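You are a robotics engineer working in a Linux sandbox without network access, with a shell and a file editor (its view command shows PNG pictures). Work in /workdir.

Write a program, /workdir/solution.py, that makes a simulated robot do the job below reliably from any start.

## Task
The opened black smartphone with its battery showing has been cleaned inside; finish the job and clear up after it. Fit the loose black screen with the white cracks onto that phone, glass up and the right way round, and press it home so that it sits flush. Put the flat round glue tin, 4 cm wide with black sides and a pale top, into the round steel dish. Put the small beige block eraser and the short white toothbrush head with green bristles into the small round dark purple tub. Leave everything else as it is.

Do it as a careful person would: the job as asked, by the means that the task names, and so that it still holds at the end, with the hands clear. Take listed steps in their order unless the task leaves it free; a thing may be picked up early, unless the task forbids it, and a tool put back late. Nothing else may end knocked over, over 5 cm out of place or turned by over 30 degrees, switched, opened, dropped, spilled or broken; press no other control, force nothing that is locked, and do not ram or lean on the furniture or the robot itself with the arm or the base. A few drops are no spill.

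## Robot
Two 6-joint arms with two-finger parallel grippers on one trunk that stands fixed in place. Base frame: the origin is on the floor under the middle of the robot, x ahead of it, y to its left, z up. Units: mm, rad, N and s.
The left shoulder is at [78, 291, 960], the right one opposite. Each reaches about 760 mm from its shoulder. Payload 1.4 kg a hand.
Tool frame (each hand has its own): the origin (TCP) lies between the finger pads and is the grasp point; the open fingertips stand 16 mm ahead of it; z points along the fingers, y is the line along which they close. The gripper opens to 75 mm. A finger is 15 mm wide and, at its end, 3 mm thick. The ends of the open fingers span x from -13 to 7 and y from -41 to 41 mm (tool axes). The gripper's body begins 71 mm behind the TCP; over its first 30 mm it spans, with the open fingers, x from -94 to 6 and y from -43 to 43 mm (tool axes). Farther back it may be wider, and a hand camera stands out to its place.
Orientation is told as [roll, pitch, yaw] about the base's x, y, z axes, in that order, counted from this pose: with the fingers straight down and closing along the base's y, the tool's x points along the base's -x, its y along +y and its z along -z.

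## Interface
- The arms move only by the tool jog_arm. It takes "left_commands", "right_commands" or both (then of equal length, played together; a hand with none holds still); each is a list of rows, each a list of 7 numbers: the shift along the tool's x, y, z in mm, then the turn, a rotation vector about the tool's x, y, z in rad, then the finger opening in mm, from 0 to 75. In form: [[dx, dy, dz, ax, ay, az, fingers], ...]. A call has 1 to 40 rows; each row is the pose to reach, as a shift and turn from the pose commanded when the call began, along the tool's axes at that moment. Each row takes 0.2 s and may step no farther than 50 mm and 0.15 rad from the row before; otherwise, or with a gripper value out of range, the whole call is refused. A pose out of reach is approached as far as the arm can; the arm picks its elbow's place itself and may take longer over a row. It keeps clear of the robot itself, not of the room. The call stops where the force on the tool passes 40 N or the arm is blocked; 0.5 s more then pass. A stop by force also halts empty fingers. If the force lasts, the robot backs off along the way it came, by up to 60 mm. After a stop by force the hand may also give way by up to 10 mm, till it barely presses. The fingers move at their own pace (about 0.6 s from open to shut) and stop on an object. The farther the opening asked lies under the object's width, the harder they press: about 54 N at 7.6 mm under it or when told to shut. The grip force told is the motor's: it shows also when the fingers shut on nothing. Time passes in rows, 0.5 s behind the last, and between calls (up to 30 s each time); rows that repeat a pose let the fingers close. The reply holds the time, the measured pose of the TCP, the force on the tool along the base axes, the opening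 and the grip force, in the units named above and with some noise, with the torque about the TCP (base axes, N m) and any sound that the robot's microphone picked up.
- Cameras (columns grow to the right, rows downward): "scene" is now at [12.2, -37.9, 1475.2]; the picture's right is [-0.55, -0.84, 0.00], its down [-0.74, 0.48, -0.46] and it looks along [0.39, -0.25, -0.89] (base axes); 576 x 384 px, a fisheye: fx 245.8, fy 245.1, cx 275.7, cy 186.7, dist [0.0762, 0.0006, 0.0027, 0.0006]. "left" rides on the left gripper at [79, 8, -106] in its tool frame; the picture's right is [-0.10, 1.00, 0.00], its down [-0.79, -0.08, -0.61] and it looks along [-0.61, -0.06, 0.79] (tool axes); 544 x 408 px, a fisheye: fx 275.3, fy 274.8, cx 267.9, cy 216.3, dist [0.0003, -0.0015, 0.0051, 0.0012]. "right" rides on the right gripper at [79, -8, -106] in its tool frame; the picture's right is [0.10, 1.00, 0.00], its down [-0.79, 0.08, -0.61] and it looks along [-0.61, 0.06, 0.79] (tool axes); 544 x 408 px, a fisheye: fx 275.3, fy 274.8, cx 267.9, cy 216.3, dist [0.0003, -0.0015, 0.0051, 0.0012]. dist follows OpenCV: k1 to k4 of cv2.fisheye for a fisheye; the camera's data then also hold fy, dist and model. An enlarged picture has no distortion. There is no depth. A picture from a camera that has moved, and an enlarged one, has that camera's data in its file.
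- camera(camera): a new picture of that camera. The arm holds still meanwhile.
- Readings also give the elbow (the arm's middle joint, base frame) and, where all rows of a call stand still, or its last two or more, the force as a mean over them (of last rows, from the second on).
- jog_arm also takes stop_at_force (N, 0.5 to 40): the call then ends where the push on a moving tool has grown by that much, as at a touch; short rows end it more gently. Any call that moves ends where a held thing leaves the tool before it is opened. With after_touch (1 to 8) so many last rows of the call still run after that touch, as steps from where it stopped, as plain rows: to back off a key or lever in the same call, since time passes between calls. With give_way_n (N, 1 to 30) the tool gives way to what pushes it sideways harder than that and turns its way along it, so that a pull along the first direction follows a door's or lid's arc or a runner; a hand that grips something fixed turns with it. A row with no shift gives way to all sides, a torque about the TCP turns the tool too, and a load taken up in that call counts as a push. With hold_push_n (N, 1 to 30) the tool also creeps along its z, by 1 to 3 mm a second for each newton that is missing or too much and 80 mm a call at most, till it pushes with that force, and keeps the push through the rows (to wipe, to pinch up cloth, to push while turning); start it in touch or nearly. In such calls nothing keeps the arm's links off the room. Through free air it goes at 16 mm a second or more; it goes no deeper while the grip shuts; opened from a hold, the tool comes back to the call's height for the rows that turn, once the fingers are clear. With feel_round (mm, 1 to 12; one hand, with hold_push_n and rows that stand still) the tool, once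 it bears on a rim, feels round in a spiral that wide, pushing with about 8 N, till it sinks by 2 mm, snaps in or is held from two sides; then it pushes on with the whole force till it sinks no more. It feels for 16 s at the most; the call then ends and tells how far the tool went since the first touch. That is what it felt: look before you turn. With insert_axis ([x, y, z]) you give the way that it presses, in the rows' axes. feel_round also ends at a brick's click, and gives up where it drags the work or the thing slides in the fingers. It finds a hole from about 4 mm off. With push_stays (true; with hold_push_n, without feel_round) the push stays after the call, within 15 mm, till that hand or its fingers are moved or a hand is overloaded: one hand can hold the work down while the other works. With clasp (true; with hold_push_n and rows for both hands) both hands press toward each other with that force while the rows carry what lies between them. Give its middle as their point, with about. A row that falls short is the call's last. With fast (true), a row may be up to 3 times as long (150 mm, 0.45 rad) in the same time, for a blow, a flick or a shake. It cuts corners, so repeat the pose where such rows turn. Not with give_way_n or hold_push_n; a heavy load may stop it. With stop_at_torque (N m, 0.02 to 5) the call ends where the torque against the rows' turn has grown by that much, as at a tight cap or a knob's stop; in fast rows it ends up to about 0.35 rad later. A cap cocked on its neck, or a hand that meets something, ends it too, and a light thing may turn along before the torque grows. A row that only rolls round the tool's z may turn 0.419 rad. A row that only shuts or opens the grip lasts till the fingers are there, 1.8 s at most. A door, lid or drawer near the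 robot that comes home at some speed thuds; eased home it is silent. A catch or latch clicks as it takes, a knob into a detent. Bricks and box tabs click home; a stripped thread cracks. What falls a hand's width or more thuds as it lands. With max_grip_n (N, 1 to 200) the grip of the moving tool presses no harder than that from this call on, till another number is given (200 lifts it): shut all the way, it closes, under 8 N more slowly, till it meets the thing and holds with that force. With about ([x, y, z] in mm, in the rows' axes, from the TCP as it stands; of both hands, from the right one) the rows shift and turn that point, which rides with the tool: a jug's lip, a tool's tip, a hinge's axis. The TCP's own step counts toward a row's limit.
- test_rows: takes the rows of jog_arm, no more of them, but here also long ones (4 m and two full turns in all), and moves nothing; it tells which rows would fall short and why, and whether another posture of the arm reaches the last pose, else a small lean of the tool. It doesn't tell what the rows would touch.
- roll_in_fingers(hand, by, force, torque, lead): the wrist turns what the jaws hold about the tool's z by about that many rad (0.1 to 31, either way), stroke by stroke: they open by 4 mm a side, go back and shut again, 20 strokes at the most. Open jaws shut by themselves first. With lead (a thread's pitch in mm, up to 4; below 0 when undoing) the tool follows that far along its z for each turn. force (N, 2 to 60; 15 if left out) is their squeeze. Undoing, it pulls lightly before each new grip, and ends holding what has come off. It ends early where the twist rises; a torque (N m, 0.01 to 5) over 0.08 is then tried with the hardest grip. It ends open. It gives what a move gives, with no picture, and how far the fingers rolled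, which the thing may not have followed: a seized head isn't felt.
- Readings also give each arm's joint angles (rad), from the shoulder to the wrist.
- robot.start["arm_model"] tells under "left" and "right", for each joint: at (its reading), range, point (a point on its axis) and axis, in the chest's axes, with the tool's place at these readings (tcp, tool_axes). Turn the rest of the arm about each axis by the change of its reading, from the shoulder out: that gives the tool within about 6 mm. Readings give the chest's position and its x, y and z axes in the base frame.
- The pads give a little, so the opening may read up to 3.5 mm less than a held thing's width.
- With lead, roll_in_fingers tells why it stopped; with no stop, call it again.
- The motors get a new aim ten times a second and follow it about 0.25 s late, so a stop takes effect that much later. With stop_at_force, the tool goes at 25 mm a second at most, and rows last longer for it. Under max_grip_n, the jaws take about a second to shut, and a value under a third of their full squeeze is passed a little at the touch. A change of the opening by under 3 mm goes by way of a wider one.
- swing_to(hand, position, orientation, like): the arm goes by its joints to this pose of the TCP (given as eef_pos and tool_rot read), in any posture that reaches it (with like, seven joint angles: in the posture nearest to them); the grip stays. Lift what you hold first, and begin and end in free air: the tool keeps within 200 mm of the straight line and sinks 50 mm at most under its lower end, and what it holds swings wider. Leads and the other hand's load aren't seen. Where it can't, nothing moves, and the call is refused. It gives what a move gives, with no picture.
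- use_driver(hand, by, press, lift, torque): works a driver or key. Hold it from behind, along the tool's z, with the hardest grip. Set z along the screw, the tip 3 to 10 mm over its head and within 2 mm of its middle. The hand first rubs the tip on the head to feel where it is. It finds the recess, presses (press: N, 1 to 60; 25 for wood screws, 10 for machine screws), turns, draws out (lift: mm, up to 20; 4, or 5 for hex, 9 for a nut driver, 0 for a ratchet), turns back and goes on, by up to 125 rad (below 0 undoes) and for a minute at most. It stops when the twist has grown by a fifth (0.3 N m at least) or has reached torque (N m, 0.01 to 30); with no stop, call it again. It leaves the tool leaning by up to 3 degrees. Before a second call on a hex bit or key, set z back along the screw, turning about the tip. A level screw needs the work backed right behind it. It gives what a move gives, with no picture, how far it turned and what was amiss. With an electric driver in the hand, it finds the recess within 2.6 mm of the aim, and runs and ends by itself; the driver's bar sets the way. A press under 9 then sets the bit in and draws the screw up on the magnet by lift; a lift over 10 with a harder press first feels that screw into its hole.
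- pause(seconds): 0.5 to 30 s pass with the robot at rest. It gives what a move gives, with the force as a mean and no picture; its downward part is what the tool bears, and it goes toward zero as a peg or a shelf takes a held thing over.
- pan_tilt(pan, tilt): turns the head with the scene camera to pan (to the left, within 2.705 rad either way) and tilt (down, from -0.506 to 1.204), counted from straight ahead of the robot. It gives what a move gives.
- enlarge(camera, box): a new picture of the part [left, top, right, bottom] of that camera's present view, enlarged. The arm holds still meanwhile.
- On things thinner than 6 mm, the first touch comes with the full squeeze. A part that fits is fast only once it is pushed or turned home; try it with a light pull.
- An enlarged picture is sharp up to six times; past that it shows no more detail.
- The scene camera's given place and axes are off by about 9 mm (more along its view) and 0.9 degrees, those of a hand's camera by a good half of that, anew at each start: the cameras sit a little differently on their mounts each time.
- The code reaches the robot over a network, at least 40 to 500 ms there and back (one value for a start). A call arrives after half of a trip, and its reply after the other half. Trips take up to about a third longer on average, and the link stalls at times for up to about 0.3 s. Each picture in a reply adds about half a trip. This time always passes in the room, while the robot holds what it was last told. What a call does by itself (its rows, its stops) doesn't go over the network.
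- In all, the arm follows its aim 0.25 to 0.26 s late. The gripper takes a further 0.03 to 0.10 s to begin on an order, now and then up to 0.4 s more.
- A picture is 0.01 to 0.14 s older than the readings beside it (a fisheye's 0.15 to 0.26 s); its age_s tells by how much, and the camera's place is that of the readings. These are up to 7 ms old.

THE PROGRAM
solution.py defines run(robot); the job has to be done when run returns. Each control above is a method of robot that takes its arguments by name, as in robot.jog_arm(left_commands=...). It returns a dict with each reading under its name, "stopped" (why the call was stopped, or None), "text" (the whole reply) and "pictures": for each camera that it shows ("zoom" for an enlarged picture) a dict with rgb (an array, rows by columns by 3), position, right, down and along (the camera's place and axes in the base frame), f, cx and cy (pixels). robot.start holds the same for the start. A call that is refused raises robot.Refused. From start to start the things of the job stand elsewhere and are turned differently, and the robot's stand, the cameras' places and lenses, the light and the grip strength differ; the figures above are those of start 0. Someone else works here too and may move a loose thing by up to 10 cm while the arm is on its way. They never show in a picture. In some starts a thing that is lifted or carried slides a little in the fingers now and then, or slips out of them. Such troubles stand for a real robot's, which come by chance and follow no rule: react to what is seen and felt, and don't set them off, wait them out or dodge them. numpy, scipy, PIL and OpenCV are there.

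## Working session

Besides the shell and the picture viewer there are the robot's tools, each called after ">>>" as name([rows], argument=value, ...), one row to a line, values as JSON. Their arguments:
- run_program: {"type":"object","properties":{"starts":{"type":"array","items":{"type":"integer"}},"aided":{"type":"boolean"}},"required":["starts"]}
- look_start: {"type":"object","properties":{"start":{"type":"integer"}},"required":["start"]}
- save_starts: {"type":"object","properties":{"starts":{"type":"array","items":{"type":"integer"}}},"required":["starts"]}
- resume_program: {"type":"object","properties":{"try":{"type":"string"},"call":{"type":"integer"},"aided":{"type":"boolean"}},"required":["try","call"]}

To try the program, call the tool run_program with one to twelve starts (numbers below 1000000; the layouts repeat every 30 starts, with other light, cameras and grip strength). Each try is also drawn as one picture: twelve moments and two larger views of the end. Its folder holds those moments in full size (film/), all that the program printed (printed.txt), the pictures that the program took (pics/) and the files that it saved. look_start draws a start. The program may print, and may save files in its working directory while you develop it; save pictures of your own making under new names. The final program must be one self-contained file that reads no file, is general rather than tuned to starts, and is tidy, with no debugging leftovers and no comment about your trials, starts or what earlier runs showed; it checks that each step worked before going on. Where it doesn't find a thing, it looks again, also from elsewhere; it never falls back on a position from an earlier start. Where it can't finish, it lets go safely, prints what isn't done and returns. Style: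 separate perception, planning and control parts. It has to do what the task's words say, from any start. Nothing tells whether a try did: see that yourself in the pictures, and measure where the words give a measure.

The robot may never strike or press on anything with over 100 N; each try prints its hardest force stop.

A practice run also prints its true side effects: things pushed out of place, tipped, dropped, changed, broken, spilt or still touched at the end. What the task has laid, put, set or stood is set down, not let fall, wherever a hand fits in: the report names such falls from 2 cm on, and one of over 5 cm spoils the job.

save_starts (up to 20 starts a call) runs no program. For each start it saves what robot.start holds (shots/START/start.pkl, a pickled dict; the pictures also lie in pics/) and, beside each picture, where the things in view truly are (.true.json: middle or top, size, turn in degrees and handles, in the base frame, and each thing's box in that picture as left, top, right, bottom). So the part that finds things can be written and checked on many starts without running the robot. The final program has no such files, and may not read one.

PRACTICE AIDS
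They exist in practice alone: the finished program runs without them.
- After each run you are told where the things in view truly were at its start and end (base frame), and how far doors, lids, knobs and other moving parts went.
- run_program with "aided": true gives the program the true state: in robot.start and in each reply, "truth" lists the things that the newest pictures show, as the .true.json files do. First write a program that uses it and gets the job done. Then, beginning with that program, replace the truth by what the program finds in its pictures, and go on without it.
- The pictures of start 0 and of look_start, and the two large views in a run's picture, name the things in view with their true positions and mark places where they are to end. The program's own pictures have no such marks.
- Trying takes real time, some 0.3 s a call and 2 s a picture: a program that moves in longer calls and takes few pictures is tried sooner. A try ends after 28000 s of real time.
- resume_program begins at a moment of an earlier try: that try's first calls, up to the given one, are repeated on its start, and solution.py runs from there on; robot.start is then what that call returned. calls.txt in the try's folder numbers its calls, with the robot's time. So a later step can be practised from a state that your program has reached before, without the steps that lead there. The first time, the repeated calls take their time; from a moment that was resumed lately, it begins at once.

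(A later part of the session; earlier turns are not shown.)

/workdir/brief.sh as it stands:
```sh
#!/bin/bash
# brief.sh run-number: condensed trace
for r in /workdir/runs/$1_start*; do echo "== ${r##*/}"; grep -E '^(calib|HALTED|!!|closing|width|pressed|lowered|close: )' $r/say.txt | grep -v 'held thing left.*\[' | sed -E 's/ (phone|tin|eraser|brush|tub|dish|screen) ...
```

View /workdir/v/m.png

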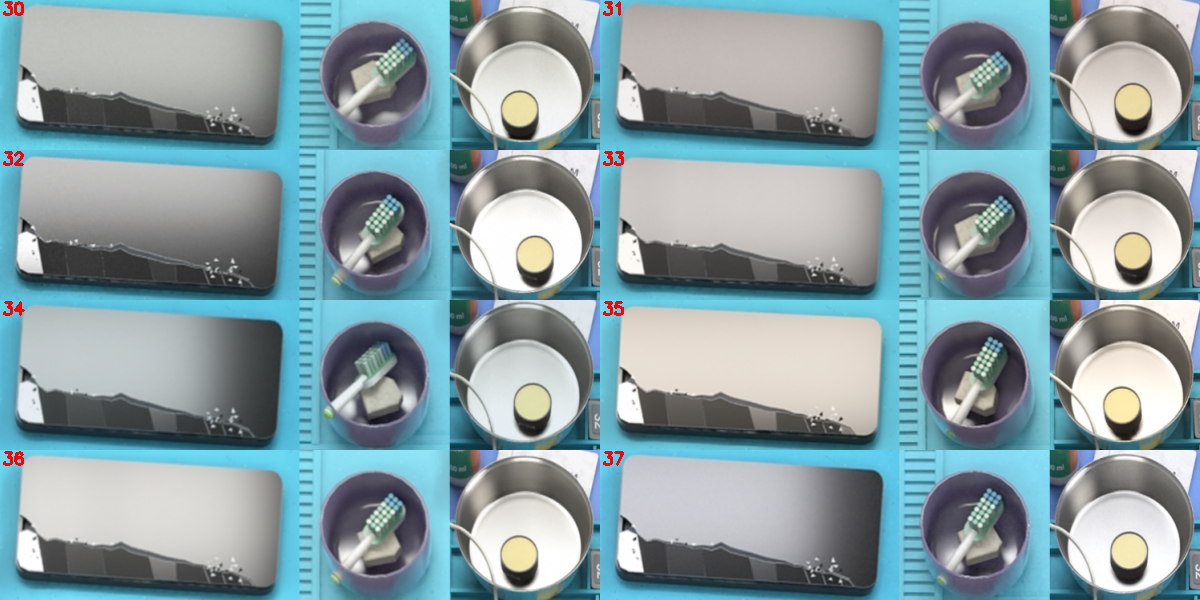

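>>> run_program(starts=[38,39,40,41,42,43,44,45,46,47,48,49])

```text
start 38: the program ran to its end; ended at 299 s after 150 calls; force stops 0; side effects: none; picture: runs/029_start38/film.png
truly, at the start (base frame, mm): cracked phone middle [409.0, -44.0, 766.0], turned -93.0 degrees; UV glue tin middle [400.0, 86.0, 768.0], turned 99.0 degrees; screw dish top [608.0, 35.0, 784.0], turned -90.0 degrees; rubber eraser middle [531.0, -55.0, 773.0], turned -90.0 degrees; screw tub middle [327.0, 90.0, 781.0], turned 0.0 degrees; toothbrush head middle [473.0, 94.0, 769.0], turned -43.0 degrees; cracked screen middle [333.0, -40.0, 765.0], turned -92.0 degrees; steel spatula middle [358.0, -204.0, 765.0], turned 54.0 degrees; black tweezers arm middle [396.0, -199.0, 767.0], turned to 3.0 degrees (shut 3.0, open 0.0); black tweezers middle [403.0, -195.0, 764.0], turned 29.0 degrees; phone battery middle [408.0, -54.0, 766.0], turned -93.0 degrees; glue syringe plunger middle [417.0, -208.0, 766.0], slid to 0.0 (shut 0.0, open 19.0); glue syringe middle [449.0, -189.0, 766.0], turned -150.0 degrees; glue crumb middle [347.0, -269.0, 764.0], turned -90.0 degrees; backlight panel middle [426.0, 225.0, 761.0], turned -177.0 degrees; charging port flex middle [484.0, 116.0, 766.0], turned -118.0 degrees
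truly, at the end (base frame, mm): cracked phone middle [409.0, -44.0, 766.0], turned -93.0 degrees; UV glue tin middle [590.0, 40.0, 790.0], turned 116.0 degrees; screw dish top [608.0, 35.0, 784.0], turned -90.0 degrees; rubber eraser middle [328.0, 89.0, 773.0], turned -61.0 degrees; screw tub middle [327.0, 90.0, 781.0], turned 0.0 degrees; toothbrush head middle [322.0, 95.0, 784.0], turned -42.0 degrees; laminator lid middle [436.0, 452.0, 861.0], turned to -0.0 degrees (shut 0.0, open 100.0); tape wad middle [341.0, 292.0, 761.0], turned -90.0 degrees; contact strip middle [338.0, 279.0, 760.0], turned -90.0 degrees; contact strip middle [344.0, 277.0, 760.0], turned -90.0 degrees; vacuum laminator middle [435.0, 452.0, 806.0], turned -90.0 degrees; spray pump middle [635.0, 277.0, 924.0], slid to -0.0 (shut 0.0, open 6.0); data plug middle [341.0, -331.0, 768.0], turned 165.0 degrees; glue crumb middle [347.0, -269.0, 764.0], turned -90.0 degrees; abrasive pad middle [358.0, -363.0, 767.0], turned -91.0 degrees; flux syringe plunger middle [387.0, -290.0, 766.0], slid to 0.0 (shut 0.0, open 19.0)
truly, parts that move: black tweezers arm turns from 3 (shut) to 0 (open) degrees: 3 at the start, 3 to 3 on the way, 3 at the end; glue syringe plunger slides from 0 (shut) to 19 (open) mm: 0 at the start, 0 to 0 on the way, 0 at the end; flux syringe plunger slides from 0 (shut) to 19 (open) mm: 0 at the start, 0 to 0 on the way, 0 at the end; laminator lid turns from 0 (shut) to 100 (open) degrees: -0 at the start, -0 to -0 on the way, -0 at the end; laminator power switch turns from -12 (shut) to 12 (open) degrees: -12 at the start, -12 to -12 on the way, -12 at the end; laminator start button slides from 0 (shut) to 2 (open) mm: -0 at the start, -0 to -0 on the way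, -0 at the end; spray pump slides from 0 (shut) to 6 (open) mm: -0 at the start, -0 to -0 on the way, -0 at the end; steel tweezers arm turns from 3 (shut) to 0 (open) degrees: 3 at the start, 3 to 3 on the way, 3 at the end
The job is done.

start 39: the program ran to its end; ended at 333 s after 155 calls; force stops 0; side effects: none; picture: runs/029_start39/film.png
truly, at the start (base frame, mm): cracked phone middle [409.0, -44.0, 766.0], turned -93.0 degrees; UV glue tin middle [415.0, 95.0, 768.0], turned -90.0 degrees; screw dish top [608.0, 35.0, 784.0], turned -90.0 degrees; rubber eraser middle [531.0, -55.0, 773.0], turned -90.0 degrees; screw tub middle [331.0, 94.0, 781.0], turned -109.0 degrees; toothbrush head middle [473.0, 94.0, 769.0], turned -43.0 degrees; cracked screen middle [333.0, -40.0, 765.0], turned -92.0 degrees; steel spatula middle [358.0, -204.0, 765.0], turned 54.0 degrees; black tweezers arm middle [396.0, -199.0, 767.0], turned to 3.0 degrees (shut 3.0, open 0.0); black tweezers middle [403.0, -195.0, 764.0], turned 29.0 degrees; phone battery middle [408.0, -54.0, 766.0], turned -93.0 degrees; glue syringe plunger middle [417.0, -208.0, 766.0], slid to 0.0 (shut 0.0, open 19.0); glue syringe middle [449.0, -189.0, 766.0], turned -150.0 degrees; glue crumb middle [347.0, -269.0, 764.0], turned -90.0 degrees; backlight panel middle [426.0, 225.0, 761.0], turned -177.0 degrees; tape wad middle [341.0, 292.0, 761.0], turned -90.0 degrees
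truly, at the end (base frame, mm): cracked phone middle [409.0, -44.0, 766.0], turned -93.0 degrees; UV glue tin middle [588.0, 43.0, 790.0], turned -109.0 degrees; screw dish top [608.0, 35.0, 784.0], turned -90.0 degrees; rubber eraser middle [330.0, 93.0, 773.0], turned -25.0 degrees; screw tub middle [331.0, 94.0, 781.0], turned -109.0 degrees; toothbrush head middle [332.0, 95.0, 790.0], turned -37.0 degrees; laminator lid middle [436.0, 452.0, 861.0], turned to -0.0 degrees (shut 0.0, open 100.0); data plug middle [341.0, -331.0, 768.0], turned 165.0 degrees; glue crumb middle [347.0, -269.0, 764.0], turned -90.0 degrees; tape wad middle [341.0, 292.0, 761.0], turned -90.0 degrees; contact strip middle [338.0, 279.0, 760.0], turned -90.0 degrees; abrasive pad middle [358.0, -363.0, 767.0], turned -91.0 degrees; contact strip middle [344.0, 277.0, 760.0], turned -90.0 degrees; flux syringe plunger middle [387.0, -290.0, 766.0], slid to 0.0 (shut 0.0, open 19.0); spray pump middle [635.0, 277.0, 924.0], slid to -0.0 (shut 0.0, open 6.0); vacuum laminator middle [435.0, 452.0, 806.0], turned -90.0 degrees
truly, parts that move: black tweezers arm turns from 3 (shut) to 0 (open) degrees: 3 at the start, 3 to 3 on the way, 3 at the end; glue syringe plunger slides from 0 (shut) to 19 (open) mm: 0 at the start, 0 to 0 on the way, 0 at the end; flux syringe plunger slides from 0 (shut) to 19 (open) mm: 0 at the start, 0 to 0 on the way, 0 at the end; laminator lid turns from 0 (shut) to 100 (open) degrees: -0 at the start, -0 to -0 on the way, -0 at the end; laminator power switch turns from -12 (shut) to 12 (open) degrees: -12 at the start, -12 to -12 on the way, -12 at the end; laminator start button slides from 0 (shut) to 2 (open) mm: -0 at the start, -0 to -0 on the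 way, -0 at the end; spray pump slides from 0 (shut) to 6 (open) mm: -0 at the start, -0 to -0 on the way, -0 at the end; steel tweezers arm turns from 3 (shut) to 0 (open) degrees: 3 at the start, 3 to 3 on the way, 3 at the end
The job is done.

start 40: the program ran to its end; ended at 291 s after 151 calls; force stops 0; side effects: none; picture: runs/029_start40/film.png
truly, at the start (base frame, mm): cracked phone middle [459.0, -94.0, 766.0], turned -93.0 degrees; UV glue tin middle [465.0, 45.0, 768.0], turned -90.0 degrees; screw dish top [658.0, -15.0, 784.0], turned -90.0 degrees; rubber eraser middle [581.0, -105.0, 773.0], turned -90.0 degrees; screw tub middle [380.0, 44.0, 781.0], turned -8.0 degrees; toothbrush head middle [523.0, 44.0, 769.0], turned -43.0 degrees; cracked screen middle [383.0, -90.0, 765.0], turned -92.0 degrees; tape wad middle [391.0, 242.0, 761.0], turned -90.0 degrees; steel spatula middle [408.0, -254.0, 765.0], turned 54.0 degrees; black tweezers arm middle [446.0, -249.0, 767.0], turned to 3.0 degrees (shut 3.0, open 0.0); black tweezers middle [453.0, -245.0, 764.0], turned 29.0 degrees; backlight panel middle [476.0, 175.0, 761.0], turned -177.0 degrees; phone battery middle [458.0, -104.0, 766.0], turned -93.0 degrees; glue crumb middle [397.0, -319.0, 764.0], turned -90.0 degrees; glue syringe plunger middle [467.0, -258.0, 766.0], slid to 0.0 (shut 0.0, open 19.0); laminator power switch middle [347.0, 375.0, 809.0], turned to -12.0 degrees (shut -12.0, open 12.0)
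truly, at the end (base frame, mm): cracked phone middle [459.0, -94.0, 766.0], turned -93.0 degrees; UV glue tin middle [635.0, -24.0, 790.0], turned -104.0 degrees; screw dish top [658.0, -15.0, 784.0], turned -90.0 degrees; rubber eraser middle [380.0, 44.0, 773.0], turned -60.0 degrees; screw tub middle [380.0, 44.0, 781.0], turned -8.0 degrees; toothbrush head middle [379.0, 47.0, 784.0], turned -40.0 degrees; laminator lid middle [486.0, 402.0, 861.0], turned to -0.0 degrees (shut 0.0, open 100.0); vacuum laminator middle [485.0, 402.0, 806.0], turned -90.0 degrees; tape wad middle [391.0, 242.0, 761.0], turned -90.0 degrees; contact strip middle [388.0, 229.0, 760.0], turned -90.0 degrees; contact strip middle [394.0, 227.0, 760.0], turned -90.0 degrees; glue crumb middle [397.0, -319.0, 764.0], turned -90.0 degrees; data plug middle [391.0, -381.0, 768.0], turned 165.0 degrees; steel spatula middle [408.0, -254.0, 765.0], turned 54.0 degrees; flux syringe plunger middle [437.0, -340.0, 766.0], slid to 0.0 (shut 0.0, open 19.0); abrasive pad middle [408.0, -413.0, 767.0], turned -91.0 degrees
truly, parts that move: black tweezers arm turns from 3 (shut) to 0 (open) degrees: 3 at the start, 3 to 3 on the way, 3 at the end; glue syringe plunger slides from 0 (shut) to 19 (open) mm: 0 at the start, 0 to 0 on the way, 0 at the end; laminator power switch turns from -12 (shut) to 12 (open) degrees: -12 at the start, -12 to -12 on the way, -12 at the end; flux syringe plunger slides from 0 (shut) to 19 (open) mm: 0 at the start, 0 to 0 on the way, 0 at the end; laminator lid turns from 0 (shut) to 100 (open) degrees: -0 at the start, -0 to -0 on the way, -0 at the end; laminator start button slides from 0 (shut) to 2 (open) mm: -0 at the start, -0 to -0 on the way, -0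 at the end; three key slides from 0 (shut) to 1 (open) mm: -0 at the start, -0 to -0 on the way, -0 at the end; six key slides from 0 (shut) to 1 (open) mm: -0 at the start, -0 to -0 on the way, -0 at the end
The job is done.

start 41: the program ran to its end; ended at 325 s after 159 calls; force stops 0; side effects: none; picture: runs/029_start41/film.png
truly, at the start (base frame, mm): cracked phone middle [459.0, -44.0, 766.0], turned -93.0 degrees; UV glue tin middle [465.0, 95.0, 768.0], turned -90.0 degrees; screw dish top [658.0, 35.0, 784.0], turned -90.0 degrees; screw tub middle [387.0, 94.0, 781.0], turned -91.0 degrees; toothbrush head middle [523.0, 94.0, 769.0], turned -43.0 degrees; abrasive pad middle [408.0, -363.0, 767.0], turned -91.0 degrees; data plug middle [391.0, -331.0, 768.0], turned 165.0 degrees; tape wad middle [391.0, 292.0, 761.0], turned -90.0 degrees; glue crumb middle [397.0, -269.0, 764.0], turned -90.0 degrees; flux syringe plunger middle [437.0, -290.0, 766.0], slid to 0.0 (shut 0.0, open 19.0); back film middle [469.0, -346.0, 766.0], turned -90.0 degrees; steel tweezers arm middle [463.0, -308.0, 767.0], turned to 3.0 degrees (shut 3.0, open 0.0); steel tweezers middle [469.0, -306.0, 764.0], turned 16.0 degrees; backlight panel middle [476.0, 225.0, 761.0], turned -177.0 degrees; flux syringe middle [474.0, -279.0, 766.0], turned -164.0 degrees; laminator power switch middle [347.0, 425.0, 809.0], turned to -12.0 degrees (shut -12.0, open 12.0)
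truly, at the end (base frame, mm): cracked phone middle [460.0, -44.0, 766.0], turned -93.0 degrees; UV glue tin middle [645.0, 30.0, 790.0], turned -128.0 degrees; screw dish top [658.0, 35.0, 784.0], turned -90.0 degrees; rubber eraser middle [390.0, 92.0, 773.0], turned -60.0 degrees; screw tub middle [389.0, 92.0, 780.0], turned -88.0 degrees; toothbrush head middle [389.0, 95.0, 783.0], turned -32.0 degrees; laminator power switch middle [347.0, 425.0, 809.0], turned to -12.0 degrees (shut -12.0, open 12.0); laminator lid middle [486.0, 452.0, 861.0], turned to -0.0 degrees (shut 0.0, open 100.0); data plug middle [391.0, -331.0, 768.0], turned 165.0 degrees; glue crumb middle [397.0, -269.0, 764.0], turned -90.0 degrees; abrasive pad middle [408.0, -363.0, 767.0], turned -91.0 degrees; flux syringe plunger middle [437.0, -290.0, 766.0], slid to 0.0 (shut 0.0, open 19.0); steel spatula middle [408.0, -204.0, 765.0], turned 54.0 degrees; steel tweezers arm middle [463.0, -308.0, 767.0], turned to 3.0 degrees (shut 3.0, open 0.0); steel tweezers middle [469.0, -306.0, 764.0], turned 16.0 degrees; flux syringe middle [474.0, -279.0, 766.0], turned -164.0 degrees
truly, parts that move: flux syringe plunger slides from 0 (shut) to 19 (open) mm: 0 at the start, 0 to 0 on the way, 0 at the end; steel tweezers arm turns from 3 (shut) to 0 (open) degrees: 3 at the start, 3 to 3 on the way, 3 at the end; laminator power switch turns from -12 (shut) to 12 (open) degrees: -12 at the start, -12 to -12 on the way, -12 at the end; black tweezers arm turns from 3 (shut) to 0 (open) degrees: 3 at the start, 3 to 3 on the way, 3 at the end; laminator lid turns from 0 (shut) to 100 (open) degrees: -0 at the start, -0 to -0 on the way, -0 at the end; laminator start button slides from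 0 (shut) to 2 (open) mm: -0 at the start, -0 to -0 on the way, -0 at the end; glue syringe plunger slides from 0 (shut) to 19 (open) mm: 0 at the start, 0 to 0 on the way, 0 at the end
Starting over: the tin has moved
The job is done.

start 42: the program ran to its end; ended at 397 s after 182 calls; force stops 0; side effects: none; picture: runs/029_start42/film.png
truly, at the start (base frame, mm): cracked phone middle [459.0, -44.0, 766.0], turned -93.0 degrees; UV glue tin middle [465.0, 95.0, 768.0], turned -90.0 degrees; screw dish top [658.0, 35.0, 784.0], turned -90.0 degrees; rubber eraser middle [581.0, -55.0, 773.0], turned -90.0 degrees; screw tub middle [385.0, 93.0, 781.0], turned 167.0 degrees; toothbrush head middle [523.0, 94.0, 769.0], turned -43.0 degrees; abrasive pad middle [408.0, -363.0, 767.0], turned -91.0 degrees; data plug middle [391.0, -331.0, 768.0], turned 165.0 degrees; back film middle [469.0, -346.0, 766.0], turned -90.0 degrees; steel tweezers arm middle [463.0, -308.0, 767.0], turned to 3.0 degrees (shut 3.0, open 0.0); steel tweezers middle [469.0, -306.0, 764.0], turned 16.0 degrees; cracked screen middle [383.0, -40.0, 765.0], turned -92.0 degrees; tape wad middle [391.0, 292.0, 761.0], turned -90.0 degrees; flux syringe middle [474.0, -279.0, 766.0], turned -164.0 degrees; steel spatula middle [408.0, -204.0, 765.0], turned 54.0 degrees; backlight panel middle [476.0, 225.0, 761.0], turned -177.0 degrees
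truly, at the end (base frame, mm): cracked phone middle [460.0, -44.0, 766.0], turned -93.0 degrees; UV glue tin middle [645.0, 26.0, 790.0], turned -137.0 degrees; screw dish top [658.0, 35.0, 784.0], turned -90.0 degrees; rubber eraser middle [390.0, 90.0, 773.0], turned -37.0 degrees; screw tub middle [388.0, 91.0, 781.0], turned 169.0 degrees; toothbrush head middle [389.0, 95.0, 784.0], turned -43.0 degrees; laminator lid middle [486.0, 452.0, 861.0], turned to -0.0 degrees (shut 0.0, open 100.0); data plug middle [391.0, -331.0, 768.0], turned 165.0 degrees; glue crumb middle [397.0, -269.0, 764.0], turned -90.0 degrees; tape wad middle [391.0, 292.0, 761.0], turned -90.0 degrees; contact strip middle [388.0, 279.0, 760.0], turned -90.0 degrees; contact strip middle [394.0, 277.0, 760.0], turned -90.0 degrees; abrasive pad middle [408.0, -363.0, 767.0], turned -91.0 degrees; flux syringe plunger middle [437.0, -290.0, 766.0], slid to 0.0 (shut 0.0, open 19.0); steel spatula middle [408.0, -204.0, 765.0], turned 54.0 degrees; steel tweezers arm middle [463.0, -308.0, 767.0], turned to 3.0 degrees (shut 3.0, open 0.0)
truly, parts that move: steel tweezers arm turns from 3 (shut) to 0 (open) degrees: 3 at the start, 3 to 3 on the way, 3 at the end; black tweezers arm turns from 3 (shut) to 0 (open) degrees: 3 at the start, 3 to 3 on the way, 3 at the end; laminator power switch turns from -12 (shut) to 12 (open) degrees: -12 at the start, -12 to -12 on the way, -12 at the end; laminator lid turns from 0 (shut) to 100 (open) degrees: -0 at the start, -0 to -0 on the way, -0 at the end; laminator start button slides from 0 (shut) to 2 (open) mm: -0 at the start, -0 to -0 on the way, -0 at the end; flux syringe plunger slides from 0 (shut) to 19 (open) mm: 0 at the start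, 0 to 0 on the way, 0 at the end; glue syringe plunger slides from 0 (shut) to 19 (open) mm: 0 at the start, 0 to 0 on the way, 0 at the end
Starting over: the tin has moved
The job is done.

start 43: the program ran to its end; ended at 503 s after 214 calls; force stops 0; side effects: none; picture: runs/029_start43/film.png
truly, at the start (base frame, mm): cracked phone middle [459.0, -94.0, 766.0], turned -93.0 degrees; UV glue tin middle [460.0, 32.0, 768.0], turned 8.0 degrees; screw dish top [658.0, -15.0, 784.0], turned -90.0 degrees; rubber eraser middle [581.0, -105.0, 773.0], turned -90.0 degrees; screw tub middle [390.0, 49.0, 780.0], turned -90.0 degrees; toothbrush head middle [523.0, 44.0, 769.0], turned -43.0 degrees; cracked screen middle [383.0, -90.0, 765.0], turned -92.0 degrees; steel spatula middle [408.0, -254.0, 765.0], turned 54.0 degrees; phone battery middle [458.0, -104.0, 766.0], turned -93.0 degrees; black tweezers arm middle [446.0, -249.0, 767.0], turned to 3.0 degrees (shut 3.0, open 0.0); black tweezers middle [453.0, -245.0, 764.0], turned 29.0 degrees; glue crumb middle [397.0, -319.0, 764.0], turned -90.0 degrees; glue syringe middle [499.0, -239.0, 766.0], turned -150.0 degrees; flux syringe plunger middle [437.0, -340.0, 766.0], slid to 0.0 (shut 0.0, open 19.0); steel spudger middle [492.0, -280.0, 766.0], turned 23.0 degrees; data plug middle [391.0, -381.0, 768.0], turned 165.0 degrees
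truly, at the end (base frame, mm): cracked phone middle [460.0, -94.0, 766.0], turned -93.0 degrees; UV glue tin middle [638.0, -22.0, 790.0], turned 6.0 degrees; screw dish top [658.0, -15.0, 784.0], turned -90.0 degrees; rubber eraser middle [388.0, 46.0, 773.0], turned -50.0 degrees; screw tub middle [390.0, 49.0, 780.0], turned -90.0 degrees; toothbrush head middle [388.0, 55.0, 784.0], turned -42.0 degrees; laminator lid middle [486.0, 402.0, 861.0], turned to -0.0 degrees (shut 0.0, open 100.0); glue crumb middle [397.0, -319.0, 764.0], turned -90.0 degrees; vacuum laminator middle [485.0, 402.0, 806.0], turned -90.0 degrees; data plug middle [391.0, -381.0, 768.0], turned 165.0 degrees; steel spatula middle [408.0, -254.0, 765.0], turned 54.0 degrees; tape wad middle [391.0, 242.0, 761.0], turned -90.0 degrees; contact strip middle [388.0, 229.0, 760.0], turned -90.0 degrees; contact strip middle [394.0, 227.0, 760.0], turned -90.0 degrees; flux syringe plunger middle [437.0, -340.0, 766.0], slid to 0.0 (shut 0.0, open 19.0)
truly, parts that move: black tweezers arm turns from 3 (shut) to 0 (open) degrees: 3 at the start, 3 to 3 on the way, 3 at the end; flux syringe plunger slides from 0 (shut) to 19 (open) mm: 0 at the start, 0 to 0 on the way, 0 at the end; laminator power switch turns from -12 (shut) to 12 (open) degrees: -12 at the start, -12 to -12 on the way, -12 at the end; laminator lid turns from 0 (shut) to 100 (open) degrees: -0 at the start, -0 to -0 on the way, -0 at the end; laminator start button slides from 0 (shut) to 2 (open) mm: -0 at the start, -0 to -0 on the way, -0 at the end; three key slides from 0 (shut) to 1 (open) mm: -0 at the start, -0 to -0 on the way, -0 at the end; glue syringe plunger slides from 0 (shut) to 19 (open) mm: 0 at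 the start, 0 to 0 on the way, 0 at the end
Starting over: stopped in row 9 (right hand): the held thing left the tool; the commanded pose is now the measured one
Starting over: stopped in row 12 (right hand): the held thing left the tool; the commanded pose is now the measured one
Starting over: the eraser has moved
The job is done.

start 44: the program ran to its end; ended at 362 s after 180 calls; force stops 0; side effects: none; picture: runs/029_start44/film.png
truly, at the start (base frame, mm): cracked phone middle [459.0, -44.0, 766.0], turned -93.0 degrees; UV glue tin middle [465.0, 95.0, 768.0], turned -90.0 degrees; screw dish top [658.0, 35.0, 784.0], turned -90.0 degrees; rubber eraser middle [581.0, -55.0, 773.0], turned -90.0 degrees; screw tub middle [392.0, 87.0, 780.0], turned 85.0 degrees; toothbrush head middle [523.0, 94.0, 769.0], turned -43.0 degrees; tape wad middle [391.0, 292.0, 761.0], turned -90.0 degrees; backlight panel middle [476.0, 225.0, 761.0], turned -177.0 degrees; abrasive pad middle [408.0, -363.0, 767.0], turned -91.0 degrees; data plug middle [391.0, -330.0, 768.0], turned 165.0 degrees; laminator power switch middle [347.0, 425.0, 809.0], turned to -12.0 degrees (shut -12.0, open 12.0); glue crumb middle [397.0, -269.0, 764.0], turned -90.0 degrees; charging port flex middle [534.0, 116.0, 766.0], turned -118.0 degrees; flux syringe plunger middle [437.0, -290.0, 766.0], slid to 0.0 (shut 0.0, open 19.0); laminator lid middle [486.0, 452.0, 861.0], turned to -0.0 degrees (shut 0.0, open 100.0); back film middle [469.0, -346.0, 766.0], turned -90.0 degrees
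truly, at the end (base frame, mm): cracked phone middle [459.0, -44.0, 766.0], turned -93.0 degrees; UV glue tin middle [640.0, 24.0, 790.0], turned -126.0 degrees; screw dish top [658.0, 35.0, 784.0], turned -90.0 degrees; rubber eraser middle [376.0, 80.0, 772.0], turned -32.0 degrees; screw tub middle [376.0, 79.0, 780.0], turned 83.0 degrees; toothbrush head middle [373.0, 84.0, 783.0], turned -53.0 degrees; laminator lid middle [486.0, 452.0, 861.0], turned to -0.0 degrees (shut 0.0, open 100.0); data plug middle [391.0, -330.0, 768.0], turned 165.0 degrees; glue crumb middle [397.0, -269.0, 764.0], turned -90.0 degrees; tape wad middle [391.0, 292.0, 761.0], turned -90.0 degrees; contact strip middle [388.0, 279.0, 760.0], turned -90.0 degrees; abrasive pad middle [408.0, -363.0, 767.0], turned -91.0 degrees; contact strip middle [393.0, 277.0, 760.0], turned -90.0 degrees; flux syringe plunger middle [437.0, -290.0, 766.0], slid to 0.0 (shut 0.0, open 19.0); steel spatula middle [408.0, -204.0, 765.0], turned 54.0 degrees; steel tweezers arm middle [463.0, -308.0, 767.0], turned to 3.0 degrees (shut 3.0, open 0.0)
truly, parts that move: laminator power switch turns from -12 (shut) to 12 (open) degrees: -12 at the start, -12 to -12 on the way, -12 at the end; flux syringe plunger slides from 0 (shut) to 19 (open) mm: 0 at the start, 0 to 0 on the way, 0 at the end; laminator lid turns from 0 (shut) to 100 (open) degrees: -0 at the start, -0 to -0 on the way, -0 at the end; steel tweezers arm turns from 3 (shut) to 0 (open) degrees: 3 at the start, 3 to 3 on the way, 3 at the end; laminator start button slides from 0 (shut) to 2 (open) mm: -0 at the start, -0 to -0 on the way, -0 at the end; black tweezers arm turns from 3 (shut) to 0 (open) degrees: 3 at the start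, 3 to 3 on the way, 3 at the end; glue syringe plunger slides from 0 (shut) to 19 (open) mm: 0 at the start, 0 to 0 on the way, 0 at the end
Starting over: out of reach
The job is done.

start 45: the program ran to its end; ended at 288 s after 153 calls; force stops 0; side effects: none; picture: runs/029_start45/film.png
truly, at the start (base frame, mm): cracked phone middle [459.0, 6.0, 766.0], turned -93.0 degrees; UV glue tin middle [458.0, 146.0, 768.0], turned -3.0 degrees; screw dish top [658.0, 85.0, 784.0], turned -90.0 degrees; rubber eraser middle [581.0, -5.0, 773.0], turned -90.0 degrees; screw tub middle [390.0, 149.0, 780.0], turned -90.0 degrees; toothbrush head middle [523.0, 144.0, 769.0], turned -43.0 degrees; tape wad middle [391.0, 342.0, 761.0], turned -90.0 degrees; backlight panel middle [476.0, 275.0, 761.0], turned -177.0 degrees; abrasive pad middle [408.0, -313.0, 767.0], turned -91.0 degrees; data plug middle [391.0, -281.0, 768.0], turned 165.0 degrees; charging port flex middle [534.0, 166.0, 766.0], turned -118.0 degrees; cracked screen middle [383.0, 10.0, 765.0], turned -92.0 degrees; back film middle [469.0, -296.0, 766.0], turned -90.0 degrees; laminator power switch middle [347.0, 475.0, 809.0], turned to -12.0 degrees (shut -12.0, open 12.0); steel tweezers arm middle [463.0, -258.0, 767.0], turned to 3.0 degrees (shut 3.0, open 0.0); steel tweezers middle [469.0, -256.0, 764.0], turned 16.0 degrees
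truly, at the end (base frame, mm): cracked phone middle [459.0, 6.0, 766.0], turned -93.0 degrees; UV glue tin middle [641.0, 93.0, 790.0], turned 22.0 degrees; screw dish top [658.0, 85.0, 784.0], turned -90.0 degrees; rubber eraser middle [391.0, 148.0, 773.0], turned -103.0 degrees; screw tub middle [390.0, 149.0, 780.0], turned -90.0 degrees; toothbrush head middle [390.0, 151.0, 783.0], turned -32.0 degrees; laminator lid middle [486.0, 502.0, 861.0], turned to -0.0 degrees (shut 0.0, open 100.0); data plug middle [391.0, -281.0, 768.0], turned 165.0 degrees; contact strip middle [388.0, 329.0, 760.0], turned -90.0 degrees; contact strip middle [394.0, 327.0, 760.0], turned -90.0 degrees; tape wad middle [391.0, 342.0, 761.0], turned -90.0 degrees; abrasive pad middle [408.0, -313.0, 767.0], turned -91.0 degrees; glue crumb middle [397.0, -219.0, 764.0], turned -90.0 degrees; flux syringe plunger middle [437.0, -240.0, 766.0], slid to 0.0 (shut 0.0, open 19.0); film tab middle [447.0, 236.0, 760.0], turned -90.0 degrees; steel tweezers arm middle [463.0, -258.0, 767.0], turned to 3.0 degrees (shut 3.0, open 0.0)
truly, parts that move: laminator power switch turns from -12 (shut) to 12 (open) degrees: -12 at the start, -12 to -12 on the way, -12 at the end; steel tweezers arm turns from 3 (shut) to 0 (open) degrees: 3 at the start, 3 to 3 on the way, 3 at the end; flux syringe plunger slides from 0 (shut) to 19 (open) mm: 0 at the start, 0 to 0 on the way, 0 at the end; laminator lid turns from 0 (shut) to 100 (open) degrees: -0 at the start, -0 to -0 on the way, -0 at the end; laminator start button slides from 0 (shut) to 2 (open) mm: -0 at the start, -0 to -0 on the way, -0 at the end; black tweezers arm turns from 3 (shut) to 0 (open) degrees: 3 at the start, 3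 to 3 on the way, 3 at the end; glue syringe plunger slides from 0 (shut) to 19 (open) mm: 0 at the start, 0 to 0 on the way, 0 at the end
The job is done.

start 46: the program ran to its end; ended at 292 s after 155 calls; force stops 0; side effects: none; picture: runs/029_start46/film.png
truly, at the start (base frame, mm): cracked phone middle [459.0, -94.0, 766.0], turned -93.0 degrees; UV glue tin middle [455.0, 47.0, 768.0], turned -90.0 degrees; screw dish top [658.0, -15.0, 784.0], turned -90.0 degrees; rubber eraser middle [581.0, -105.0, 773.0], turned -90.0 degrees; screw tub middle [387.0, 40.0, 781.0], turned -2.0 degrees; toothbrush head middle [523.0, 44.0, 769.0], turned -43.0 degrees; data plug middle [391.0, -381.0, 768.0], turned 165.0 degrees; tape wad middle [391.0, 242.0, 761.0], turned -90.0 degrees; abrasive pad middle [408.0, -413.0, 767.0], turned -91.0 degrees; backlight panel middle [476.0, 175.0, 761.0], turned -177.0 degrees; glue crumb middle [397.0, -319.0, 764.0], turned -90.0 degrees; cracked screen middle [383.0, -90.0, 765.0], turned -92.0 degrees; flux syringe plunger middle [437.0, -340.0, 766.0], slid to 0.0 (shut 0.0, open 19.0); charging port flex middle [534.0, 66.0, 766.0], turned -118.0 degrees; back film middle [469.0, -396.0, 766.0], turned -90.0 degrees; laminator power switch middle [347.0, 375.0, 809.0], turned to -12.0 degrees (shut -12.0, open 12.0)
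truly, at the end (base frame, mm): cracked phone middle [459.0, -94.0, 766.0], turned -93.0 degrees; UV glue tin middle [645.0, -5.0, 790.0], turned -28.0 degrees; screw dish top [658.0, -15.0, 784.0], turned -90.0 degrees; rubber eraser middle [386.0, 42.0, 773.0], turned -63.0 degrees; screw tub middle [383.0, 41.0, 781.0], turned 1.0 degrees; toothbrush head middle [382.0, 43.0, 784.0], turned -52.0 degrees; laminator lid middle [486.0, 402.0, 861.0], turned to -0.0 degrees (shut 0.0, open 100.0); glue crumb middle [397.0, -319.0, 764.0], turned -90.0 degrees; data plug middle [391.0, -381.0, 768.0], turned 165.0 degrees; steel spatula middle [408.0, -254.0, 765.0], turned 54.0 degrees; vacuum laminator middle [485.0, 402.0, 806.0], turned -90.0 degrees; tape wad middle [391.0, 242.0, 761.0], turned -90.0 degrees; flux syringe plunger middle [437.0, -340.0, 766.0], slid to 0.0 (shut 0.0, open 19.0); black tweezers arm middle [446.0, -249.0, 767.0], turned to 3.0 degrees (shut 3.0, open 0.0); abrasive pad middle [408.0, -413.0, 767.0], turned -91.0 degrees; black tweezers middle [453.0, -245.0, 764.0], turned 29.0 degrees
truly, parts that move: flux syringe plunger slides from 0 (shut) to 19 (open) mm: 0 at the start, 0 to 0 on the way, 0 at the end; laminator power switch turns from -12 (shut) to 12 (open) degrees: -12 at the start, -12 to -12 on the way, -12 at the end; steel tweezers arm turns from 3 (shut) to 0 (open) degrees: 3 at the start, 3 to 3 on the way, 3 at the end; black tweezers arm turns from 3 (shut) to 0 (open) degrees: 3 at the start, 3 to 3 on the way, 3 at the end; laminator lid turns from 0 (shut) to 100 (open) degrees: -0 at the start, -0 to -0 on the way, -0 at the end; laminator start button slides from 0 (shut) to 2 (open) mm: -0 at the start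, -0 to -0 on the way, -0 at the end; three key slides from 0 (shut) to 1 (open) mm: -0 at the start, -0 to -0 on the way, -0 at the end; six key slides from 0 (shut) to 1 (open) mm: -0 at the start, -0 to -0 on the way, -0 at the end
The job is done.

start 47: the program ran to its end; ended at 287 s after 148 calls; force stops 0; side effects: none; picture: runs/029_start47/film.png
truly, at the start (base frame, mm): cracked phone middle [459.0, -94.0, 766.0], turned -93.0 degrees; UV glue tin middle [465.0, 45.0, 768.0], turned -90.0 degrees; screw dish top [658.0, -15.0, 784.0], turned -90.0 degrees; rubber eraser middle [581.0, -105.0, 773.0], turned -90.0 degrees; screw tub middle [390.0, 49.0, 780.0], turned -90.0 degrees; toothbrush head middle [523.0, 44.0, 769.0], turned -43.0 degrees; cracked screen middle [383.0, -90.0, 765.0], turned -92.0 degrees; steel spatula middle [408.0, -254.0, 765.0], turned 54.0 degrees; phone battery middle [458.0, -104.0, 766.0], turned -93.0 degrees; black tweezers arm middle [446.0, -249.0, 767.0], turned to 3.0 degrees (shut 3.0, open 0.0); black tweezers middle [453.0, -245.0, 764.0], turned 29.0 degrees; glue crumb middle [397.0, -319.0, 764.0], turned -90.0 degrees; glue syringe middle [499.0, -239.0, 766.0], turned -150.0 degrees; flux syringe plunger middle [437.0, -340.0, 766.0], slid to 0.0 (shut 0.0, open 19.0); steel spudger middle [492.0, -280.0, 766.0], turned 23.0 degrees; tape wad middle [391.0, 242.0, 761.0], turned -90.0 degrees
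truly, at the end (base frame, mm): cracked phone middle [460.0, -94.0, 766.0], turned -93.0 degrees; UV glue tin middle [633.0, -25.0, 790.0], turned -105.0 degrees; screw dish top [658.0, -15.0, 784.0], turned -90.0 degrees; rubber eraser middle [393.0, 51.0, 773.0], turned -63.0 degrees; screw tub middle [390.0, 49.0, 780.0], turned -90.0 degrees; toothbrush head middle [387.0, 52.0, 783.0], turned -53.0 degrees; laminator lid middle [486.0, 402.0, 861.0], turned to -0.0 degrees (shut 0.0, open 100.0); glue crumb middle [397.0, -319.0, 764.0], turned -90.0 degrees; data plug middle [391.0, -381.0, 768.0], turned 165.0 degrees; steel spatula middle [408.0, -254.0, 765.0], turned 54.0 degrees; flux syringe plunger middle [437.0, -340.0, 766.0], slid to 0.0 (shut 0.0, open 19.0); abrasive pad middle [408.0, -413.0, 767.0], turned -91.0 degrees; vacuum laminator middle [485.0, 402.0, 806.0], turned -90.0 degrees; black tweezers arm middle [446.0, -249.0, 767.0], turned to 3.0 degrees (shut 3.0, open 0.0); tape wad middle [391.0, 242.0, 761.0], turned -90.0 degrees; black tweezers middle [453.0, -245.0, 764.0], turned 29.0 degrees
truly, parts that move: black tweezers arm turns from 3 (shut) to 0 (open) degrees: 3 at the start, 3 to 3 on the way, 3 at the end; flux syringe plunger slides from 0 (shut) to 19 (open) mm: 0 at the start, 0 to 0 on the way, 0 at the end; laminator power switch turns from -12 (shut) to 12 (open) degrees: -12 at the start, -12 to -12 on the way, -12 at the end; laminator lid turns from 0 (shut) to 100 (open) degrees: -0 at the start, -0 to -0 on the way, -0 at the end; laminator start button slides from 0 (shut) to 2 (open) mm: -0 at the start, -0 to -0 on the way, -0 at the end; three key slides from 0 (shut) to 1 (open) mm: -0 at the start, -0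 to -0 on the way, -0 at the end; six key slides from 0 (shut) to 1 (open) mm: -0 at the start, -0 to -0 on the way, -0 at the end; glue syringe plunger slides from 0 (shut) to 19 (open) mm: 0 at the start, 0 to 0 on the way, 0 at the end
The job is done.

start 48: the program ran to its end; ended at 373 s after 158 calls; force stops 0; side effects: none; picture: runs/029_start48/film.png
truly, at the start (base frame, mm): cracked phone middle [459.0, -44.0, 766.0], turned -93.0 degrees; UV glue tin middle [465.0, 95.0, 768.0], turned -90.0 degrees; screw dish top [658.0, 35.0, 784.0], turned -90.0 degrees; screw tub middle [383.0, 91.0, 781.0], turned 170.0 degrees; toothbrush head middle [523.0, 94.0, 769.0], turned -43.0 degrees; abrasive pad middle [408.0, -363.0, 767.0], turned -91.0 degrees; data plug middle [391.0, -331.0, 768.0], turned 165.0 degrees; tape wad middle [391.0, 292.0, 761.0], turned -90.0 degrees; backlight panel middle [476.0, 225.0, 761.0], turned -177.0 degrees; cracked screen middle [383.0, -40.0, 765.0], turned -92.0 degrees; glue crumb middle [397.0, -269.0, 764.0], turned -90.0 degrees; back film middle [469.0, -346.0, 766.0], turned -90.0 degrees; charging port flex middle [534.0, 116.0, 766.0], turned -118.0 degrees; flux syringe plunger middle [437.0, -290.0, 766.0], slid to 0.0 (shut 0.0, open 19.0); steel tweezers arm middle [463.0, -308.0, 767.0], turned to 3.0 degrees (shut 3.0, open 0.0); steel tweezers middle [469.0, -306.0, 764.0], turned 16.0 degrees
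truly, at the end (base frame, mm): cracked phone middle [460.0, -44.0, 766.0], turned -93.0 degrees; UV glue tin middle [635.0, 40.0, 790.0], turned -157.0 degrees; screw dish top [658.0, 35.0, 784.0], turned -90.0 degrees; rubber eraser middle [388.0, 94.0, 773.0], turned -65.0 degrees; screw tub middle [383.0, 92.0, 781.0], turned 170.0 degrees; toothbrush head middle [382.0, 96.0, 784.0], turned -54.0 degrees; laminator lid middle [486.0, 452.0, 861.0], turned to -0.0 degrees (shut 0.0, open 100.0); tape wad middle [391.0, 292.0, 761.0], turned -90.0 degrees; contact strip middle [388.0, 279.0, 760.0], turned -90.0 degrees; data plug middle [391.0, -331.0, 768.0], turned 165.0 degrees; contact strip middle [394.0, 277.0, 760.0], turned -90.0 degrees; glue crumb middle [397.0, -269.0, 764.0], turned -90.0 degrees; abrasive pad middle [408.0, -363.0, 767.0], turned -91.0 degrees; flux syringe plunger middle [437.0, -290.0, 766.0], slid to 0.0 (shut 0.0, open 19.0); vacuum laminator middle [485.0, 452.0, 806.0], turned -90.0 degrees; steel spatula middle [408.0, -204.0, 765.0], turned 54.0 degrees
truly, parts that move: flux syringe plunger slides from 0 (shut) to 19 (open) mm: 0 at the start, 0 to 0 on the way, 0 at the end; steel tweezers arm turns from 3 (shut) to 0 (open) degrees: 3 at the start, 3 to 3 on the way, 3 at the end; black tweezers arm turns from 3 (shut) to 0 (open) degrees: 3 at the start, 3 to 3 on the way, 3 at the end; laminator power switch turns from -12 (shut) to 12 (open) degrees: -12 at the start, -12 to -12 on the way, -12 at the end; laminator lid turns from 0 (shut) to 100 (open) degrees: -0 at the start, -0 to -0 on the way, -0 at the end; laminator start button slides from 0 (shut) to 2 (open) mm: -0 at the start, -0 to -0 on the way, -0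 at the end; glue syringe plunger slides from 0 (shut) to 19 (open) mm: 0 at the start, 0 to 0 on the way, 0 at the end
Starting over: the brush has moved
The job is done.

start 49: the program ran to its end; ended at 306 s after 160 calls; force stops 0; side effects: none; picture: runs/029_start49/film.png
truly, at the start (base frame, mm): cracked phone middle [459.0, -44.0, 766.0], turned -93.0 degrees; UV glue tin middle [465.0, 95.0, 768.0], turned -90.0 degrees; screw dish top [658.0, 35.0, 784.0], turned -90.0 degrees; rubber eraser middle [581.0, -55.0, 773.0], turned -90.0 degrees; screw tub middle [390.0, 99.0, 780.0], turned -90.0 degrees; toothbrush head middle [523.0, 94.0, 769.0], turned -43.0 degrees; cracked screen middle [383.0, -40.0, 765.0], turned -92.0 degrees; steel spatula middle [408.0, -204.0, 765.0], turned 54.0 degrees; black tweezers arm middle [446.0, -199.0, 767.0], turned to 3.0 degrees (shut 3.0, open 0.0); black tweezers middle [453.0, -195.0, 764.0], turned 29.0 degrees; glue crumb middle [397.0, -269.0, 764.0], turned -90.0 degrees; phone battery middle [458.0, -54.0, 766.0], turned -93.0 degrees; glue syringe plunger middle [467.0, -208.0, 766.0], slid to 0.0 (shut 0.0, open 19.0); glue syringe middle [499.0, -189.0, 766.0], turned -150.0 degrees; flux syringe plunger middle [437.0, -290.0, 766.0], slid to 0.0 (shut 0.0, open 19.0); data plug middle [391.0, -331.0, 768.0], turned 165.0 degrees
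truly, at the end (base frame, mm): cracked phone middle [461.0, -44.0, 766.0], turned -92.0 degrees; UV glue tin middle [640.0, 43.0, 790.0], turned -144.0 degrees; screw dish top [658.0, 35.0, 784.0], turned -90.0 degrees; rubber eraser middle [394.0, 97.0, 773.0], turned -60.0 degrees; screw tub middle [392.0, 97.0, 780.0], turned -86.0 degrees; toothbrush head middle [392.0, 100.0, 783.0], turned -36.0 degrees; laminator lid middle [486.0, 452.0, 861.0], turned to -0.0 degrees (shut 0.0, open 100.0); tape wad middle [391.0, 292.0, 761.0], turned -90.0 degrees; contact strip middle [388.0, 279.0, 760.0], turned -90.0 degrees; contact strip middle [394.0, 277.0, 760.0], turned -90.0 degrees; data plug middle [391.0, -331.0, 768.0], turned 165.0 degrees; glue crumb middle [397.0, -269.0, 764.0], turned -90.0 degrees; abrasive pad middle [408.0, -363.0, 767.0], turned -91.0 degrees; vacuum laminator middle [485.0, 452.0, 806.0], turned -90.0 degrees; flux syringe plunger middle [437.0, -290.0, 766.0], slid to 0.0 (shut 0.0, open 19.0); steel spatula middle [408.0, -204.0, 765.0], turned 54.0 degrees
truly, parts that move: black tweezers arm turns from 3 (shut) to 0 (open) degrees: 3 at the start, 3 to 3 on the way, 3 at the end; glue syringe plunger slides from 0 (shut) to 19 (open) mm: 0 at the start, 0 to 0 on the way, 0 at the end; flux syringe plunger slides from 0 (shut) to 19 (open) mm: 0 at the start, 0 to 0 on the way, 0 at the end; laminator power switch turns from -12 (shut) to 12 (open) degrees: -12 at the start, -12 to -12 on the way, -12 at the end; laminator lid turns from 0 (shut) to 100 (open) degrees: -0 at the start, -0 to -0 on the way, -0 at the end; laminator start button slides from 0 (shut) to 2 (open) mm: -0 at the start, -0 to -0 on the way, -0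 at the end; steel tweezers arm turns from 3 (shut) to 0 (open) degrees: 3 at the start, 3 to 3 on the way, 3 at the end
The job is done.
```

```bash
cd /workdir && python3 endcheck.py 029; ./brief.sh 029 | sed 's/calib [0-9.]*|//g'; echo; sed -n '/PLAN tin/,$p' runs/029_start44/say.txt | cut -c1-260
```

```text
== 029_start38
closing at [0.8 1.3 3.5] |width 69.3| ['heard: snap']|pressed 1|width 40.9 |lowered [1.6 -1. 0.2]|width 25.7 |lowered [-0.6 -0.7 -0.8]|width 9.2 |lowered [0.1 0.2 -0.8]|
== 029_start39
closing at [0.5 1.4 3.2] |width 69.4| ['heard: snap']|pressed 1|width 40.8 |lowered [0.8 -0.2 0.7]|width 23.1 |lowered [-0.9 -0. -1.3]|width 8.8 |lowered [-1.2 -0.2 -0.8]|
== 029_start40
closing at [1.4 1.7 3.3] |width 69.4| ['heard: snap']|pressed 1|width 40.9 |lowered [0.4 0.3 -0.2]|width 25.8 |lowered [-0.9 0.4 -1.6]|width 5.2 |lowered [-0.9 0. 0.2]|
== 029_start41
closing at [1. 0.5 2.6] |width 69.3| ['heard: snap']|pressed 1|HALTED the tin has moved|width 40.9 |lowered [-5.1 0.7 -0.1]|width 25.8 |lowered [-0.5 -0.5 -1.1]|width 8.7 |lowered [0.1 0.6 -1.3]|
== 029_start42
closing at [0.7 1. 3.5] |width 69.4| ['heard: snap']|pressed 1|HALTED the tin has moved|width 41.0 |lowered [-0.2 -0.2 -1. ]|width 24.2 |lowered [-1. -0.6 -1.1]|width 9.0 |lowered [1.8 0.1 -0.7]|
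== 029_start43
closing at [0.9 1. 3.3] |width 69.4|HALTED stopped in row 9 (right hand): the held thing left the tool; th|closing at [-0.4 0.2 4.3] |width 69.4| ['heard: snap']|pressed 1|width 40.8 |lowered [-2.2 1.4 -1.5]|width 25.8 |HALTED stopped in row 12 (right hand): the held thing left the tool; t|HALTED the eraser has moved|width 24.5 |lowered [1.3 -0.3 1. ]|width 4.8 |lowered [0.2 0.9 0.2]|
== 029_start44
closing at [1.3 1.7 3.3] |width 69.3| ['heard: snap']|pressed 1|width 40.7 |HALTED out of reach|width 40.7 |lowered [0.2 1.2 -1.2]|width 23.8 |lowered [-1.5 -0.4 -0.2]|width 8.8 |lowered [0.5 0.3 0.7]|
== 029_start45
closing at [2.2 -1.7 3.5] |width 69.3| ['heard: snap']|pressed 1|width 40.6 |lowered [1.3 0.4 -0.2]|width 24.1 |lowered [1.5 -0.3 0.9]|width 5.2 |lowered [-0.4 0.4 -1. ]|
== 029_start46
closing at [0.4 0.8 3.2] |width 69.1| ['heard: snap']|pressed 1|width 41.0 |lowered [-2.4 -0.4 -1.5]|width 25.9 |lowered [-0.9 -0.8 -0.6]|width 5.1 |lowered [-0.8 0.4 -0.9]|
== 029_start47
closing at [1.3 0.9 4.3] |width 69.3| ['heard: snap']|pressed 1|width 40.9 |lowered [1.7 0.9 -0.7]|width 25.8 |lowered [-0.9 -0.1 -0.9]|width 5.2 |lowered [0.3 -0. -0.3]|
== 029_start48
closing at [0.5 1. 3.2] |width 69.1| ['heard: snap']|pressed 1|width 40.8 |lowered [-0.6 0.5 -0.5]|width 25.9 |lowered [-1.1 -0.9 -1.5]|HALTED the brush has moved|width 5.3 |lowered [0.7 -0. 0.3]|
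== 029_start49
closing at [2.2 1.6 3.8] |width 69.3| ['heard: snap']|pressed 1|width 40.7 |lowered [-2.4 -0.5 -2.6]|width 25.9 |lowered [-0.8 -0.7 -1.1]|width 9.2 |lowered [0.5 0.5 -0.8]|

PLAN tin ('right', np.float64(0.8), 0.35, 0)
locate 118 [-3.5 -5.5 -9.2  0.4  0.3 -0. ]
  cal right [ 0.4  0.4 -0.3  3.  -1.  -0.5] [18.6 -8.1 -2.9] left [-2.4 -8.5  0.1]
sight tin d [-0.1  0.9  0.1] mis 1.1
close [-0.2  2.4  0. ]
bare 0.0
at grip [-0.7 -0.   0.1] toe [466.2  97.1 765.7] 
width 40.7 
HALTED out of reach
SURVEY screen [461 -45 772  87] tin [468  63 774   0] eraser [587 -57 772   0] brush [521  95 766 -42] tub [376  77 797   0] dish [658  34 812   0]
  scores tin 0.85 tin 0.96 slab screen 0.86/1.00 tin 0.97 eraser 0.75 brush 0.87 tub 0.61 dish 0.45 tin 0.05 in_eraser 0.00 in_brush 0.00
PLAN tin ('right', np.float64(1.16), 0.5, 0)
locate 103 [-3.   0.1 -2.3  0.   0.1 -0. ]
  cal right [ 0.2  0.4 -0.3  3.  -1.1 -0.8] [17.9 -8.7 -2.9] left [ 0.9 -1.4  0.9]
sight tin d [-0.5  1.   0.2] mis 1.3
close [-1.2  1.8  0. ]
bare 0.0
at grip [ 0.2 -0.3  0. ] toe [466.5  65.4 765.6] 
width 40.7 
carried [644.2  26.1 828.4] 
holder dish None
bare 0.0
lowered [ 0.2  1.2 -1.2] [644.3  27.2 798.5] low 787.0356885118075 
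let go 
SURVEY screen [461 -45 772  87] tin [660  24 774   0] eraser [587 -57 772   0] brush [521  95 766 -42] tub [376  77 797   0] dish [658  34 812   0]
  scores tin 0.96 tin 0.97 slab screen 0.87/1.00 tin 0.95 eraser 0.75 brush 0.86 tub 0.61 dish 0.45 tin 0.85 in_eraser 0.00 in_brush 0.00
PLAN eraser ('right', np.float64(0.26), 0.5, 0)
locate 140 [-0.1  0.1 -1.3  0.4  0.1 -0.1]
  cal right [ 0.1  0.5 -0.3  2.9 -1.  -1. ] [16.8 -8.  -2.7] left [-0.9 -0.   0.1]
sight eraser d [-4.   0.6  5. ] mis 0.5
close [ 0.1 -0.2 -0. ]
bare 0.0
at grip [-1.   0.2 -0.1] toe [580.1 -56.1 772.6] 
width 23.8 
carried [377.6  77.1 810.9] 
holder tub [-5.6  0.4  0. ]
lowered [-1.5 -0.4 -0.2] [374.4  79.5 780. ] low 771.812256969362 
let go 
SURVEY screen [461 -45 772  87] tin [660  24 774   0] eraser [380  78 772   0] brush [521  95 766 -42] tub [376  77 797   0] dish [658  34 812   0]
  scores eraser 0.64 eraser 0.72 tub 0.39 slab screen 0.87/1.00 tin 0.95 eraser 0.50 brush 0.86 tub 0.62 dish 0.45 tin 0.85 in_eraser 1.38 in_brush 0.00
PLAN brush ('left', 0, 0.5, 0)
locate 84 [ 1.8 -0.2 -1.9  0.1 -0.6 -0.3]
  cal left [0.3 0.4 0.1 1.3 1.1 0.5] [ 6.1 -1.6 -0.8] left [-0.2  0.9  0.2]
sight brush d [ 1.  -1.8  1.3] mis 1.0
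close [-1. -1.  0.]
bare 0.01
at grip [-0.4  0.9 -0.2] toe [520.4  93.8 764.6] 
width 8.8 
carried [369.8  86.6 826.6] 
holder tub [-3.6 -0.1  0. ]
lowered [0.5 0.3 0.7] [368.1  86.4 795.7] low 774.7485438542587 
let go 
SURVEY screen [461 -45 772  87] tin [660  24 774   0] brush [380  88 766 -56] tub [376  77 797   0] dish [658  34 812   0]
  scores brush 0.80 brush 0.86 tub 0.45 slab screen 0.87/1.00 tin 0.95 eraser 0.11 brush 0.52 tub 0.60 dish 0.45 tin 0.85 in_eraser 0.41 in_brush 0.85
```

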